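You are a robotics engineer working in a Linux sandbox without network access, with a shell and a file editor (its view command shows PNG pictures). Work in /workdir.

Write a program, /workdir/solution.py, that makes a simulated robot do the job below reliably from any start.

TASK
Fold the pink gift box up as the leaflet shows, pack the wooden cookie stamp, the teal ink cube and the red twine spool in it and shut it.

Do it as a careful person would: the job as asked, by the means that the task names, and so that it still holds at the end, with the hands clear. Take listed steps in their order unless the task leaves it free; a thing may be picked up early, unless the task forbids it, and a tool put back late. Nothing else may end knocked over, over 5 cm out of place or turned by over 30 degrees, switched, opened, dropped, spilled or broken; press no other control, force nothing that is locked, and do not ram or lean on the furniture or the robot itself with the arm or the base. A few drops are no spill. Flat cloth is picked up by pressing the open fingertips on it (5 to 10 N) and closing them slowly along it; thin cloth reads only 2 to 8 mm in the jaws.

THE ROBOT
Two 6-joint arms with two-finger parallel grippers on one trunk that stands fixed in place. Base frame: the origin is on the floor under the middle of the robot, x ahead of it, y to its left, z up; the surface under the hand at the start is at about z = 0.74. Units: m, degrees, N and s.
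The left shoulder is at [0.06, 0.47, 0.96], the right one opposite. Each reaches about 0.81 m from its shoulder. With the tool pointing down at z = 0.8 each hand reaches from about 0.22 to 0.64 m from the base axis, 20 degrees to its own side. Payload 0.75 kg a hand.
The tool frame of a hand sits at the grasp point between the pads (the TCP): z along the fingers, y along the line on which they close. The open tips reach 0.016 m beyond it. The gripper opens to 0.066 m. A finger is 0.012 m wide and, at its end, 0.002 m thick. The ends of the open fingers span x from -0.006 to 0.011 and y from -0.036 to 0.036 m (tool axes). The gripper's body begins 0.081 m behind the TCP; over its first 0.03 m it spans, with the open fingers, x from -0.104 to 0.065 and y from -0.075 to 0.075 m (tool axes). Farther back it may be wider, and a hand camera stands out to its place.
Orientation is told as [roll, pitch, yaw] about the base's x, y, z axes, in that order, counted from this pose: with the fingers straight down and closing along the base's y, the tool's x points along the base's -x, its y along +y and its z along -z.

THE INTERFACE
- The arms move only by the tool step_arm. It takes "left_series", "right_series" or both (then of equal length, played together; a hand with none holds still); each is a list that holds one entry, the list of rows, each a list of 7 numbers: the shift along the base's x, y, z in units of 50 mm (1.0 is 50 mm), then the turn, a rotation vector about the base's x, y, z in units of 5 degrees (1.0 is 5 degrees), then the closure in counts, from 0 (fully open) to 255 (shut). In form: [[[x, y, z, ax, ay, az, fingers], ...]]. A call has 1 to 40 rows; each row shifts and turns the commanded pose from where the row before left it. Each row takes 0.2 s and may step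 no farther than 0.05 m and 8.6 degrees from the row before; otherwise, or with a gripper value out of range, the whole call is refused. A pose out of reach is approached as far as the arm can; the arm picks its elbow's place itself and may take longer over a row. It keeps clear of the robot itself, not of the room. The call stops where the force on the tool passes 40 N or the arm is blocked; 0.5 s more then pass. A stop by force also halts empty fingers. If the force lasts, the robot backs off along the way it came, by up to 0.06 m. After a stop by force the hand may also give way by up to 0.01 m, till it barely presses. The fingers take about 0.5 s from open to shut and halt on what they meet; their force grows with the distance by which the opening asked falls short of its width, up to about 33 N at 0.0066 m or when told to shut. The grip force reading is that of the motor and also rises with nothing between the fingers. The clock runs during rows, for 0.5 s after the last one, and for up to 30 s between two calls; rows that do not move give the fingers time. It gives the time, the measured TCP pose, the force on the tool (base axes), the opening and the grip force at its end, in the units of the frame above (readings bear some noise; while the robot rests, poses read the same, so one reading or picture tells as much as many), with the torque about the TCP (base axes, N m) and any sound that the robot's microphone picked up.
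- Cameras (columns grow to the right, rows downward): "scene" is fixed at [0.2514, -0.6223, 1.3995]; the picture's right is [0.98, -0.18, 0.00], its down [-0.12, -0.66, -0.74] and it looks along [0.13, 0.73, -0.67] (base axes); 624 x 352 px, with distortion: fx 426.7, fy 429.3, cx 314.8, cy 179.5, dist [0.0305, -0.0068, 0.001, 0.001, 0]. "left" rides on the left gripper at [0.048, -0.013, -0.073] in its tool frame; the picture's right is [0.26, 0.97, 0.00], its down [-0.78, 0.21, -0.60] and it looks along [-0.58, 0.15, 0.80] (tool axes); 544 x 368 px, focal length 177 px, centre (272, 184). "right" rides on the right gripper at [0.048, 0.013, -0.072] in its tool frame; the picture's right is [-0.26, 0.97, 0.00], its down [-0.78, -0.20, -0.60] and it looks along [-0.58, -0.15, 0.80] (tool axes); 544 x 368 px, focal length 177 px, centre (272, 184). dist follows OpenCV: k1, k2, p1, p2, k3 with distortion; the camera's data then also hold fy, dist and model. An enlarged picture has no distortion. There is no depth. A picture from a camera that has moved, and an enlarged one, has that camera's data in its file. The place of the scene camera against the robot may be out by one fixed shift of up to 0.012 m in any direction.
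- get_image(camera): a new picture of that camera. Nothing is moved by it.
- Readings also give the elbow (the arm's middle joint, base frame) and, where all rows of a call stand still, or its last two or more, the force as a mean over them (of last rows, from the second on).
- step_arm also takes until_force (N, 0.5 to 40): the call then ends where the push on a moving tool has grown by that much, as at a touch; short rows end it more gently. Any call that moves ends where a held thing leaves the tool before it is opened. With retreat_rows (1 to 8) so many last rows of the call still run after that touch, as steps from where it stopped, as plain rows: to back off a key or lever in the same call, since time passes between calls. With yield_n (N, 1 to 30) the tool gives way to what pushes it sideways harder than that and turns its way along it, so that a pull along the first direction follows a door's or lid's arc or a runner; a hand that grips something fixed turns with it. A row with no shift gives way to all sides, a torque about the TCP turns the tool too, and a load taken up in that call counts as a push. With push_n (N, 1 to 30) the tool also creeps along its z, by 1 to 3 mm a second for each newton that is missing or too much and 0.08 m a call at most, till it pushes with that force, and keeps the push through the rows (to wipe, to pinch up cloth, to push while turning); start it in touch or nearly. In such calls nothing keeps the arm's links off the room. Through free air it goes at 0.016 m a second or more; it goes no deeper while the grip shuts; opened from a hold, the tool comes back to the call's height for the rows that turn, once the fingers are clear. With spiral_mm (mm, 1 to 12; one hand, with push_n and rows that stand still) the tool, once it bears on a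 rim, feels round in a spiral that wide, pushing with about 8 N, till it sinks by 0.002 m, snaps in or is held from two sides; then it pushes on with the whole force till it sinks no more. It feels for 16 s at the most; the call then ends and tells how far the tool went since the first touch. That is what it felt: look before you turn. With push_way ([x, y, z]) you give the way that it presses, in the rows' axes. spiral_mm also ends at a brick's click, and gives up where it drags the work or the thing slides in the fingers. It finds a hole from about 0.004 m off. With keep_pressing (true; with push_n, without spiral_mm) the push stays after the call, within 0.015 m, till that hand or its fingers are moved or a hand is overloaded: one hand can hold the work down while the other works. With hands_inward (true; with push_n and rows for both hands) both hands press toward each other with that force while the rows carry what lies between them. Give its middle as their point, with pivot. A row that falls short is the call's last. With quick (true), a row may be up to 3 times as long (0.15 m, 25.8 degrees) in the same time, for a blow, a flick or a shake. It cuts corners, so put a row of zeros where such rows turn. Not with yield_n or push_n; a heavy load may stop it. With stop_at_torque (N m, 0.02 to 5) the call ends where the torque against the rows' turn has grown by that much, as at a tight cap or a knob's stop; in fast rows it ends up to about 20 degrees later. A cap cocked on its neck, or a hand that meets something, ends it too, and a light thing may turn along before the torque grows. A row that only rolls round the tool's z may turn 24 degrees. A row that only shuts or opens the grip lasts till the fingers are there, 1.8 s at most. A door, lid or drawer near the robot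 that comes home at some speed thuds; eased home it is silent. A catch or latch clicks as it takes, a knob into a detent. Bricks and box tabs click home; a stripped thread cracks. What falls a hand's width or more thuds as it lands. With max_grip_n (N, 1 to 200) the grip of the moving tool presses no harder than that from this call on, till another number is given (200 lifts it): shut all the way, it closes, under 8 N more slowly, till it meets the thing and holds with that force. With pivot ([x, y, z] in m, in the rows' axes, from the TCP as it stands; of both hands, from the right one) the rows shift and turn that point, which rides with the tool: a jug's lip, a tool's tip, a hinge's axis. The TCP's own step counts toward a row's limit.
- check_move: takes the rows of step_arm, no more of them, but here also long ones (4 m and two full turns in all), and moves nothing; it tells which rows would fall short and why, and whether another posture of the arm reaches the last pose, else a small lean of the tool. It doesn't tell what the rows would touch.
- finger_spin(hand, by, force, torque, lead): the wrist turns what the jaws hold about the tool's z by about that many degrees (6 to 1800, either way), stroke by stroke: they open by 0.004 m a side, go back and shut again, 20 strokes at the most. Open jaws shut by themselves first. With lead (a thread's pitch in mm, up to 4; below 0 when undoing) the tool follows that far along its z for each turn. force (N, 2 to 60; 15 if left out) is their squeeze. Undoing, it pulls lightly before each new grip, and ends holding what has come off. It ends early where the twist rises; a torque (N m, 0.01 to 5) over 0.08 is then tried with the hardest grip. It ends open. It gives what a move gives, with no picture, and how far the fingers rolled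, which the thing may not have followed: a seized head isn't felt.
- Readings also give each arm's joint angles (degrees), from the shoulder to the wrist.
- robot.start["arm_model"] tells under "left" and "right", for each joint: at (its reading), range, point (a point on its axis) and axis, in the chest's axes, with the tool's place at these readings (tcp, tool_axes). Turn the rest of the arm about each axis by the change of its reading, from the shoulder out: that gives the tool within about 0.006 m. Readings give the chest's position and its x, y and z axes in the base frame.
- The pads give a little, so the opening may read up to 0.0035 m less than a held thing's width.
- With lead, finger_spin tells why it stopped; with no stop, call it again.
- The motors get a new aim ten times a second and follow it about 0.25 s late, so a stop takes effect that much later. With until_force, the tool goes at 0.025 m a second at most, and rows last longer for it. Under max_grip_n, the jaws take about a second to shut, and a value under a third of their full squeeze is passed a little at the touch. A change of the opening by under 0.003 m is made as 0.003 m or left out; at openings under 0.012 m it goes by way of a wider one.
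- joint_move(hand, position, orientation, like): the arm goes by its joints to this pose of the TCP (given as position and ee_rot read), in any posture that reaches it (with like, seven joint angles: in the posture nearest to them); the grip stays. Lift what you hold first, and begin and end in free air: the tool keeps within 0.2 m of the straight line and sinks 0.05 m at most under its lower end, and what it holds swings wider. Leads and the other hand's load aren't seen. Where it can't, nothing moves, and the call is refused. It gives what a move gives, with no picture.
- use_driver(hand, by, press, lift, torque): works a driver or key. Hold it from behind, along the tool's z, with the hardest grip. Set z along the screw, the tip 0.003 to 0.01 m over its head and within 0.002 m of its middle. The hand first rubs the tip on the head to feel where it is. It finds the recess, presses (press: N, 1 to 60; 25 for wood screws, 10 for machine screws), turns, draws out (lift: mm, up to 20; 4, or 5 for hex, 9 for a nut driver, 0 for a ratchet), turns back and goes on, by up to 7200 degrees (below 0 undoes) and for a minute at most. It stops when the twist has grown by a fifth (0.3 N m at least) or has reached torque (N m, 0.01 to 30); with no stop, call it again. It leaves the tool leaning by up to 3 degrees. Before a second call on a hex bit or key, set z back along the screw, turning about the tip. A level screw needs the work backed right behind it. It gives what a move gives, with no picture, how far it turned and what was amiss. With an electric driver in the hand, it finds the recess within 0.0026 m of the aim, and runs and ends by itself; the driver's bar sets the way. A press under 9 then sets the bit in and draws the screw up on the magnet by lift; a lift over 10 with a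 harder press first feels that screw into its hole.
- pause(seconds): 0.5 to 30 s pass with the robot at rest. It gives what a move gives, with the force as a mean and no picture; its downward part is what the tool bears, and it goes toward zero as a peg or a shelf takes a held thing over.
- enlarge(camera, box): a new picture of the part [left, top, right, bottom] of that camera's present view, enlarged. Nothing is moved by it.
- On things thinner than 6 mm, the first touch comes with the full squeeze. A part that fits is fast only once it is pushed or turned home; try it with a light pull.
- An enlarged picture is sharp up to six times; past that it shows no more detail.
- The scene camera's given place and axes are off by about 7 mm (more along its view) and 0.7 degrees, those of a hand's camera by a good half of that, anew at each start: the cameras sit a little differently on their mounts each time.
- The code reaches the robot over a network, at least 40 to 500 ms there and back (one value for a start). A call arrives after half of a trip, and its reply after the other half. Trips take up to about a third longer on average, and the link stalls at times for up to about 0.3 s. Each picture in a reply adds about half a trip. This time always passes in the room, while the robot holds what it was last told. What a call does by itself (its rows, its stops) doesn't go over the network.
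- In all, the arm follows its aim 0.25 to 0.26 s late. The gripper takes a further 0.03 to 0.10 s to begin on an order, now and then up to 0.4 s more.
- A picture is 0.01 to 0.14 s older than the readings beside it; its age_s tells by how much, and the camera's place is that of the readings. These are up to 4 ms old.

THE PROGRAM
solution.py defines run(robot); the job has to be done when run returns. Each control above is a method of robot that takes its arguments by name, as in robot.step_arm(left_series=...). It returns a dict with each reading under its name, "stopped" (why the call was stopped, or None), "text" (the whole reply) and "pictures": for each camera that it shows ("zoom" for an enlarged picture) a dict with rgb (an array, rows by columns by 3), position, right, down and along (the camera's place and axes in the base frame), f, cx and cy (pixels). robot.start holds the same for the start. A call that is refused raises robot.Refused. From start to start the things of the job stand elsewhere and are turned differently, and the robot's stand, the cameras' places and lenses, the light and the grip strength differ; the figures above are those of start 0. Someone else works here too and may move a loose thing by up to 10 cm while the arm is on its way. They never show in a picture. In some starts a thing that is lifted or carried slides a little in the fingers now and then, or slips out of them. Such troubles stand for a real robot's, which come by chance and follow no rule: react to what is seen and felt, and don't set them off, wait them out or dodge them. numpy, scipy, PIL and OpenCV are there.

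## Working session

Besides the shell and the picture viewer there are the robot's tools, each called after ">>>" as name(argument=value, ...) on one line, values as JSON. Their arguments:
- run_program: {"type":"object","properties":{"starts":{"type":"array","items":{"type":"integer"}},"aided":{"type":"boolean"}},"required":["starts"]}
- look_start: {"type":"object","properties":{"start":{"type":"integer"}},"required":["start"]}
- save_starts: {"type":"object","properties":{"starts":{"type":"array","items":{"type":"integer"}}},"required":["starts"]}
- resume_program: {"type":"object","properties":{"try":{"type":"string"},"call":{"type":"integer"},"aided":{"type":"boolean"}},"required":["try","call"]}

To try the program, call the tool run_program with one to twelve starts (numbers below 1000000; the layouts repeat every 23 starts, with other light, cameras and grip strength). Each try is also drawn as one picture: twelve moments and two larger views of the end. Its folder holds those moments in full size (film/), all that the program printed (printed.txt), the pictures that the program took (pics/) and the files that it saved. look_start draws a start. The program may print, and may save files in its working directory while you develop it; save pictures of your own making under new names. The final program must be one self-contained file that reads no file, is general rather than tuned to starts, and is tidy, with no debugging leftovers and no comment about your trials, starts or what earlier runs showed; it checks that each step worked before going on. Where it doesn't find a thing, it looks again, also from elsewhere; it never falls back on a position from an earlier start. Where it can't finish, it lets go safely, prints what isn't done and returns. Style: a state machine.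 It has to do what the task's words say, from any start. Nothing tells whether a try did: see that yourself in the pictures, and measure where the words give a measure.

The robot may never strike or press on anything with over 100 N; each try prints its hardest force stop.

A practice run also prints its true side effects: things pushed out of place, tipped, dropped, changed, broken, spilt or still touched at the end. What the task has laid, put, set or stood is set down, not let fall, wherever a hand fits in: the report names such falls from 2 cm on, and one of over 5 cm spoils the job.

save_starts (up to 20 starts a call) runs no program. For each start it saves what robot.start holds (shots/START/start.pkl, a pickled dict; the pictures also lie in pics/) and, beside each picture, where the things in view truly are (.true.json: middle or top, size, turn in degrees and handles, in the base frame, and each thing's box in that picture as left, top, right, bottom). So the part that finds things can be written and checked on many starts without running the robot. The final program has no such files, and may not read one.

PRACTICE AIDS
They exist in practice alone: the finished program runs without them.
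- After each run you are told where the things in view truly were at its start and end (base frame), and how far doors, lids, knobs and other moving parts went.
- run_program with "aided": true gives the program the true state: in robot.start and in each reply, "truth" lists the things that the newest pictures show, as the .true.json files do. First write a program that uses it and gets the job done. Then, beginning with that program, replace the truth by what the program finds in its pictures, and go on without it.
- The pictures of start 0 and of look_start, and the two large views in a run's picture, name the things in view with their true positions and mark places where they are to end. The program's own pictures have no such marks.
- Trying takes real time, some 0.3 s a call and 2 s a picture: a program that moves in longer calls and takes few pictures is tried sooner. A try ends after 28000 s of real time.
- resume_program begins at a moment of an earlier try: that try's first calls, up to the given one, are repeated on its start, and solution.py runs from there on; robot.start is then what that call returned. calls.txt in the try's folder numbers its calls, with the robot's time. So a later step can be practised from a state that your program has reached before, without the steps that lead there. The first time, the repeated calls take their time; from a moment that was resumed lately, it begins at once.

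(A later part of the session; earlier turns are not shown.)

```bash
cd /workdir; ls; ls src dev keep; wc -l src/*.py
```

```text
ckpt
dev
keep
pics
runs
shots
solution.py
src
start0
tmp
dev:
__pycache__
at.py
bench.py
calls.py
centres.pkl
contact.py
dj.py
dry.py
dv.py
errs.py
geo.py
hist.py
lab.py
lag.py
layouts.pkl
ot.py
parts.py
relay.py
rollx.py
show.py
stations.py
stub.py
sub.py
tabs.py
trays.pkl
vis0.py
vt.py

keep:
src_067
src_075

src:
a_geometry.py
b_arm.py
c_blank.py
d_vision.py
d_witems.py
e_motion.py
f_moves.py
g_job.py
    85 src/a_geometry.py
   160 src/b_arm.py
   137 src/c_blank.py
   295 src/d_vision.py
    75 src/d_witems.py
   282 src/e_motion.py
   610 src/f_moves.py
   454 src/g_job.py
  2098 total
```

```bash
cd /workdir; cat solution.py; echo ------; cat dev/rollx.py; echo ------; cat dev/dj.py; echo -----; cat dev/stub.py
```

```text
import sys; sys.path.insert(0,'/workdir/dev')
from rollx import *
def seat(body,arm,course,at,done):
    J=body.job
    body.go({arm: course.close}, 0.03); note(body,'close')
    for B in (88,82,None):
        body.go({arm:[Stance(at(-2,41),.014)]},0.03); note(body,'loose')
        if B: pull_upright(J.hold,J.carton,B)
        else: body.press(body.right,0*Z); body.squeeze(body.right,.03,3)
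        note(body,'holder %s'%B)
        body.squeeze(arm, 0, 6); note(body,'grip')
        for lean in (-9,-17):
            body.go({arm:[Stance(at(lean,42),0,-24*Z)]},.02); note(body,'  %d'%lean)
            if done(): return
        body.press(arm,-3*Z); body.squeeze(arm,.024,3)
def run(robot): experiment(robot,('75.5',284),seat)
------
import sys,os; sys.path.insert(0,'/workdir/dev')
import dv
from dj import *
def note(body,tag):
    T=body.robot.seen; a=body.left
    print(tag,*['%.1f'%(T[tname(n)]['now']) for n in('left top','left inner','front','back') if tname(n) in T],'F%.0f'%a.force[2],'g%.1f'%(a.gap*1e3),'z%.1f/%.1f'%((a.pose[2,3]-TABLE)*1e3,(a.target[2,3]-TABLE)*1e3),'t%d'%T['box']['tilt'] if 'box' in T and T['box']['tilt'] else '')
def experiment(robot,resume,seat,before=None):
    def roll_side(body, carton, side):
        if before: before(body)
        arm, clicks = body.left, body.clicks
        course = body.travel(arm, roll_courses(carton, side), carton, side_panels_of(side))
        body.go({arm: course.near}, 0.06)
        body.settle(arm)
        body.go({arm: course.push + course.fold}, 0.04, max_grip_n=200); note(body,'fold')
        hand,twist=min(product((1,-1),(0,7,-7)),key=lambda o:apart(side_stance(carton,side,on_inner(90,180,42),-2,course.seat[0].gap,1,*o).pose,course.seat[0].pose)[1])
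        def at(lean,d=41):
            l=np.radians(-lean); gap=(9.5+d*np.sin(abs(l)))/np.cos(l)
            return side_stance(carton,side,np.array([-8,0,63.1-d*np.cos(l)-gap*np.sin(l)]),lean,gap*MM,1,hand,twist).pose
        seat(body,arm,course,at,lambda: body.clicks>=clicks+2)
        body.press(arm, 0 * Z)
        body.squeeze(arm, 0.035, 3,max_grip_n=200); note(body,'open')
        raise KeyboardInterrupt
    dv.roll_side=roll_side
    def prepare(J):
        J.body.job=J
        def stop(t): raise KeyboardInterrupt
        J.recover=stop
    try: play(robot,resume=resume,prepare=prepare)
    except KeyboardInterrupt: pass
------
"""Job with logging: compares vision with the truth (if aided), snapshots each state for resuming."""
import sys; sys.path.insert(0,'/workdir/dev')
import dv
from dv import *
from vt import diff
def short(c,names=None): return ' '.join('%s=%.0f'%(ABBR[n],c.angles[n]) for n in (names or ABBR) if names or abs(c.angles[n])>1.5)+' |%.0f %.0f %.0f'%tuple(c.place*[1e3,1e3,57.3])
_track=dv.track; TR=[]
def track(views,carton,doubts):
    r=_track(views,carton,doubts); TR.append(r[0]); return r
dv.track=track
_agree=dv.agreement; AG=[]
def agreement(views,carton,names,reach=2):
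    r=_agree(views,carton,names,reach)
    if reach==3: AG.append('%.2f/%d'%r)
    return r
dv.agreement=agreement
_cal=dv.calibrate
def calibrate(arms,found,place):
    r=_cal(arms,found,place); print('  calib',len(found),'misfit %.2f'%r[1],[np.degrees(a.offset).round(1).tolist() for a in arms]); return r
dv.calibrate=calibrate
def clock(R): return next((l[2]['t'] for l in R.log[::-1] if 't' in l[2]),0)
class DevJob(Job):
    G=None; use_truth=False; until=None
    def setup(s): s.obs=[]; s.snaps={}; s.last={}; s.t0=time.time()
    def step(s,state):
        R=s.body.robot; s.body.robot=None
        s.snaps[R.n]=pickle.dumps(({k:v for k,v in vars(s).items() if k not in('obs','snaps','use_truth','until','lenses')},state.__name__,R.T,[(a.side,i) for i,a in enumerate(s.lenses)]))
        s.body.robot=R; s.head='[%d %ds] %s'%(R.n,clock(R),state.__name__)
        if state.__name__ in(s.until if isinstance(s.until,tuple) else (s.until,)): print(s.head,'STOP'); return None
        if state.__name__ not in('next_item',): print(s.head)
        nxt=Job.step(s,state)
        if state.__name__=='calibrate' and 'box' in R.T and nxt==s.find_items:
            s.G=gauge_of(R,s.carton.place); print('  gauge',(apply(s.G,[.35,.2,0])-[.35,.2,0])[:2]*1e3)
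        if state.__name__=='calibrate': pickle.dump({a.side:{k:v for k,v in vars(l).items() if k!='arm'} for a,l in s.lenses.items()},open('lenses.pkl','wb')); s.lens_file=os.path.abspath('lenses.pkl')
        return nxt
    def observe(s,changes=None,place=None,arm=None):
        R=s.body.robot; before=s.carton; n0=R.n; del TR[:]
        try: Job.observe(s,changes,place,arm)
        finally:
            c=s.carton; t=None; seen={}
            for l in R.log[len(R.log)-(R.n-n0):]:
                if l[0]=='get_image': seen.update({SHORT(x['name']):x for x in l[2].get('truth',[])})
            if s.G is not None and seen:
                R.seen=seen; t=truth(R,s.G); t=Carton(t.place+[0,0,2*np.pi*round((c.place[2]-t.place[2])/2/np.pi)],{n:t.angles[n] if tname(n) in seen else c.angles[n] for n in PANELS if n!='base'})
            ref=t or c; names=[n for n in ABBR if abs(ref.angles[n]-s.last.get(n,0))>2.5 or n in(changes or{}) and changes[n][1:]]
            s.last.update({n:ref.angles[n] for n in names})
            print('    ',short(ref,names) if names else short(ref,['back']),'tilt%d'%seen['box']['tilt'] if seen.get('box',{}).get('tilt') else '','~',' '.join('%.2f'%x for x in TR),('err '+diff(c,t,seen,3)) if t else '',*(['chk']+AG if AG else [])); del AG[:]
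            s.obs.append(dict(n0=n0,n=R.n,before=(before.place,before.angles),changes=changes,place=place,truth=t and (t.place,t.angles),seen=set(seen)))
            if t and s.use_truth: s.carton=t
        return s.carton.angles
    def spot(s,view,item,centre,span):
        sc,P=spot_item(view,item,np.array([*centre[:2],TABLE+ITEM_HEIGHT+.002]),span); t=s.body.robot.seen.get(SHORT(item.name))
        e='' if not t or s.G is None else 'err %.0f %.0f yaw %.0f'%(*(P[:2,3]-apply(s.G,t['centre'])[:2])*1e3,(np.degrees(np.arctan2(P[1,0],P[0,0]))-t['yaw']+45)%90-45)+' tilt%d'%t['tilt']
        print('    ',item.name.split()[-1],'%.2f'%sc,(P[:2,3]*1e3).round(),e)
        return Job.spot(s,view,item,centre,span)
def play(robot,resume=None,use_truth=False,until=None,state=None,prepare=None):
    R=Logged(robot)
    if resume:
        d=rundir(resume[0]); V,name,T,_=pickle.loads(pickle.load(open(d+'/snaps.pkl','rb'))[resume[1]])
        J=DevJob.__new__(DevJob); vars(J).update(V); J.body.robot=R; R.n=resume[1]; R.T={**T,**R.T}; J.lenses={}
        for side,v in pickle.load(open(J.lens_file,'rb')).items():
            l=View.__new__(View); vars(l).update(v); l.arm=J.body.arms[side]; J.lenses[l.arm]=l
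        last=J.last; J.setup(); J.last=last; first=getattr(J,state or name)
    else: J=DevJob(R); J.setup(); first=None
    J.use_truth,J.until=use_truth,until
    if prepare: prepare(J)
    try: J.run(first)
    finally:
        print('[%d %ds] end, real %ds'%(R.n,clock(R),time.time()-J.t0))
        if real(robot): R.save(); pickle.dump(J.snaps,open('snaps.pkl','wb')); pickle.dump(J.obs,open('obs.pkl','wb'))
    return J
-----
import sys; sys.path.insert(0,'/workdir/dev')
from dj import *
def run(robot): play(robot)
```

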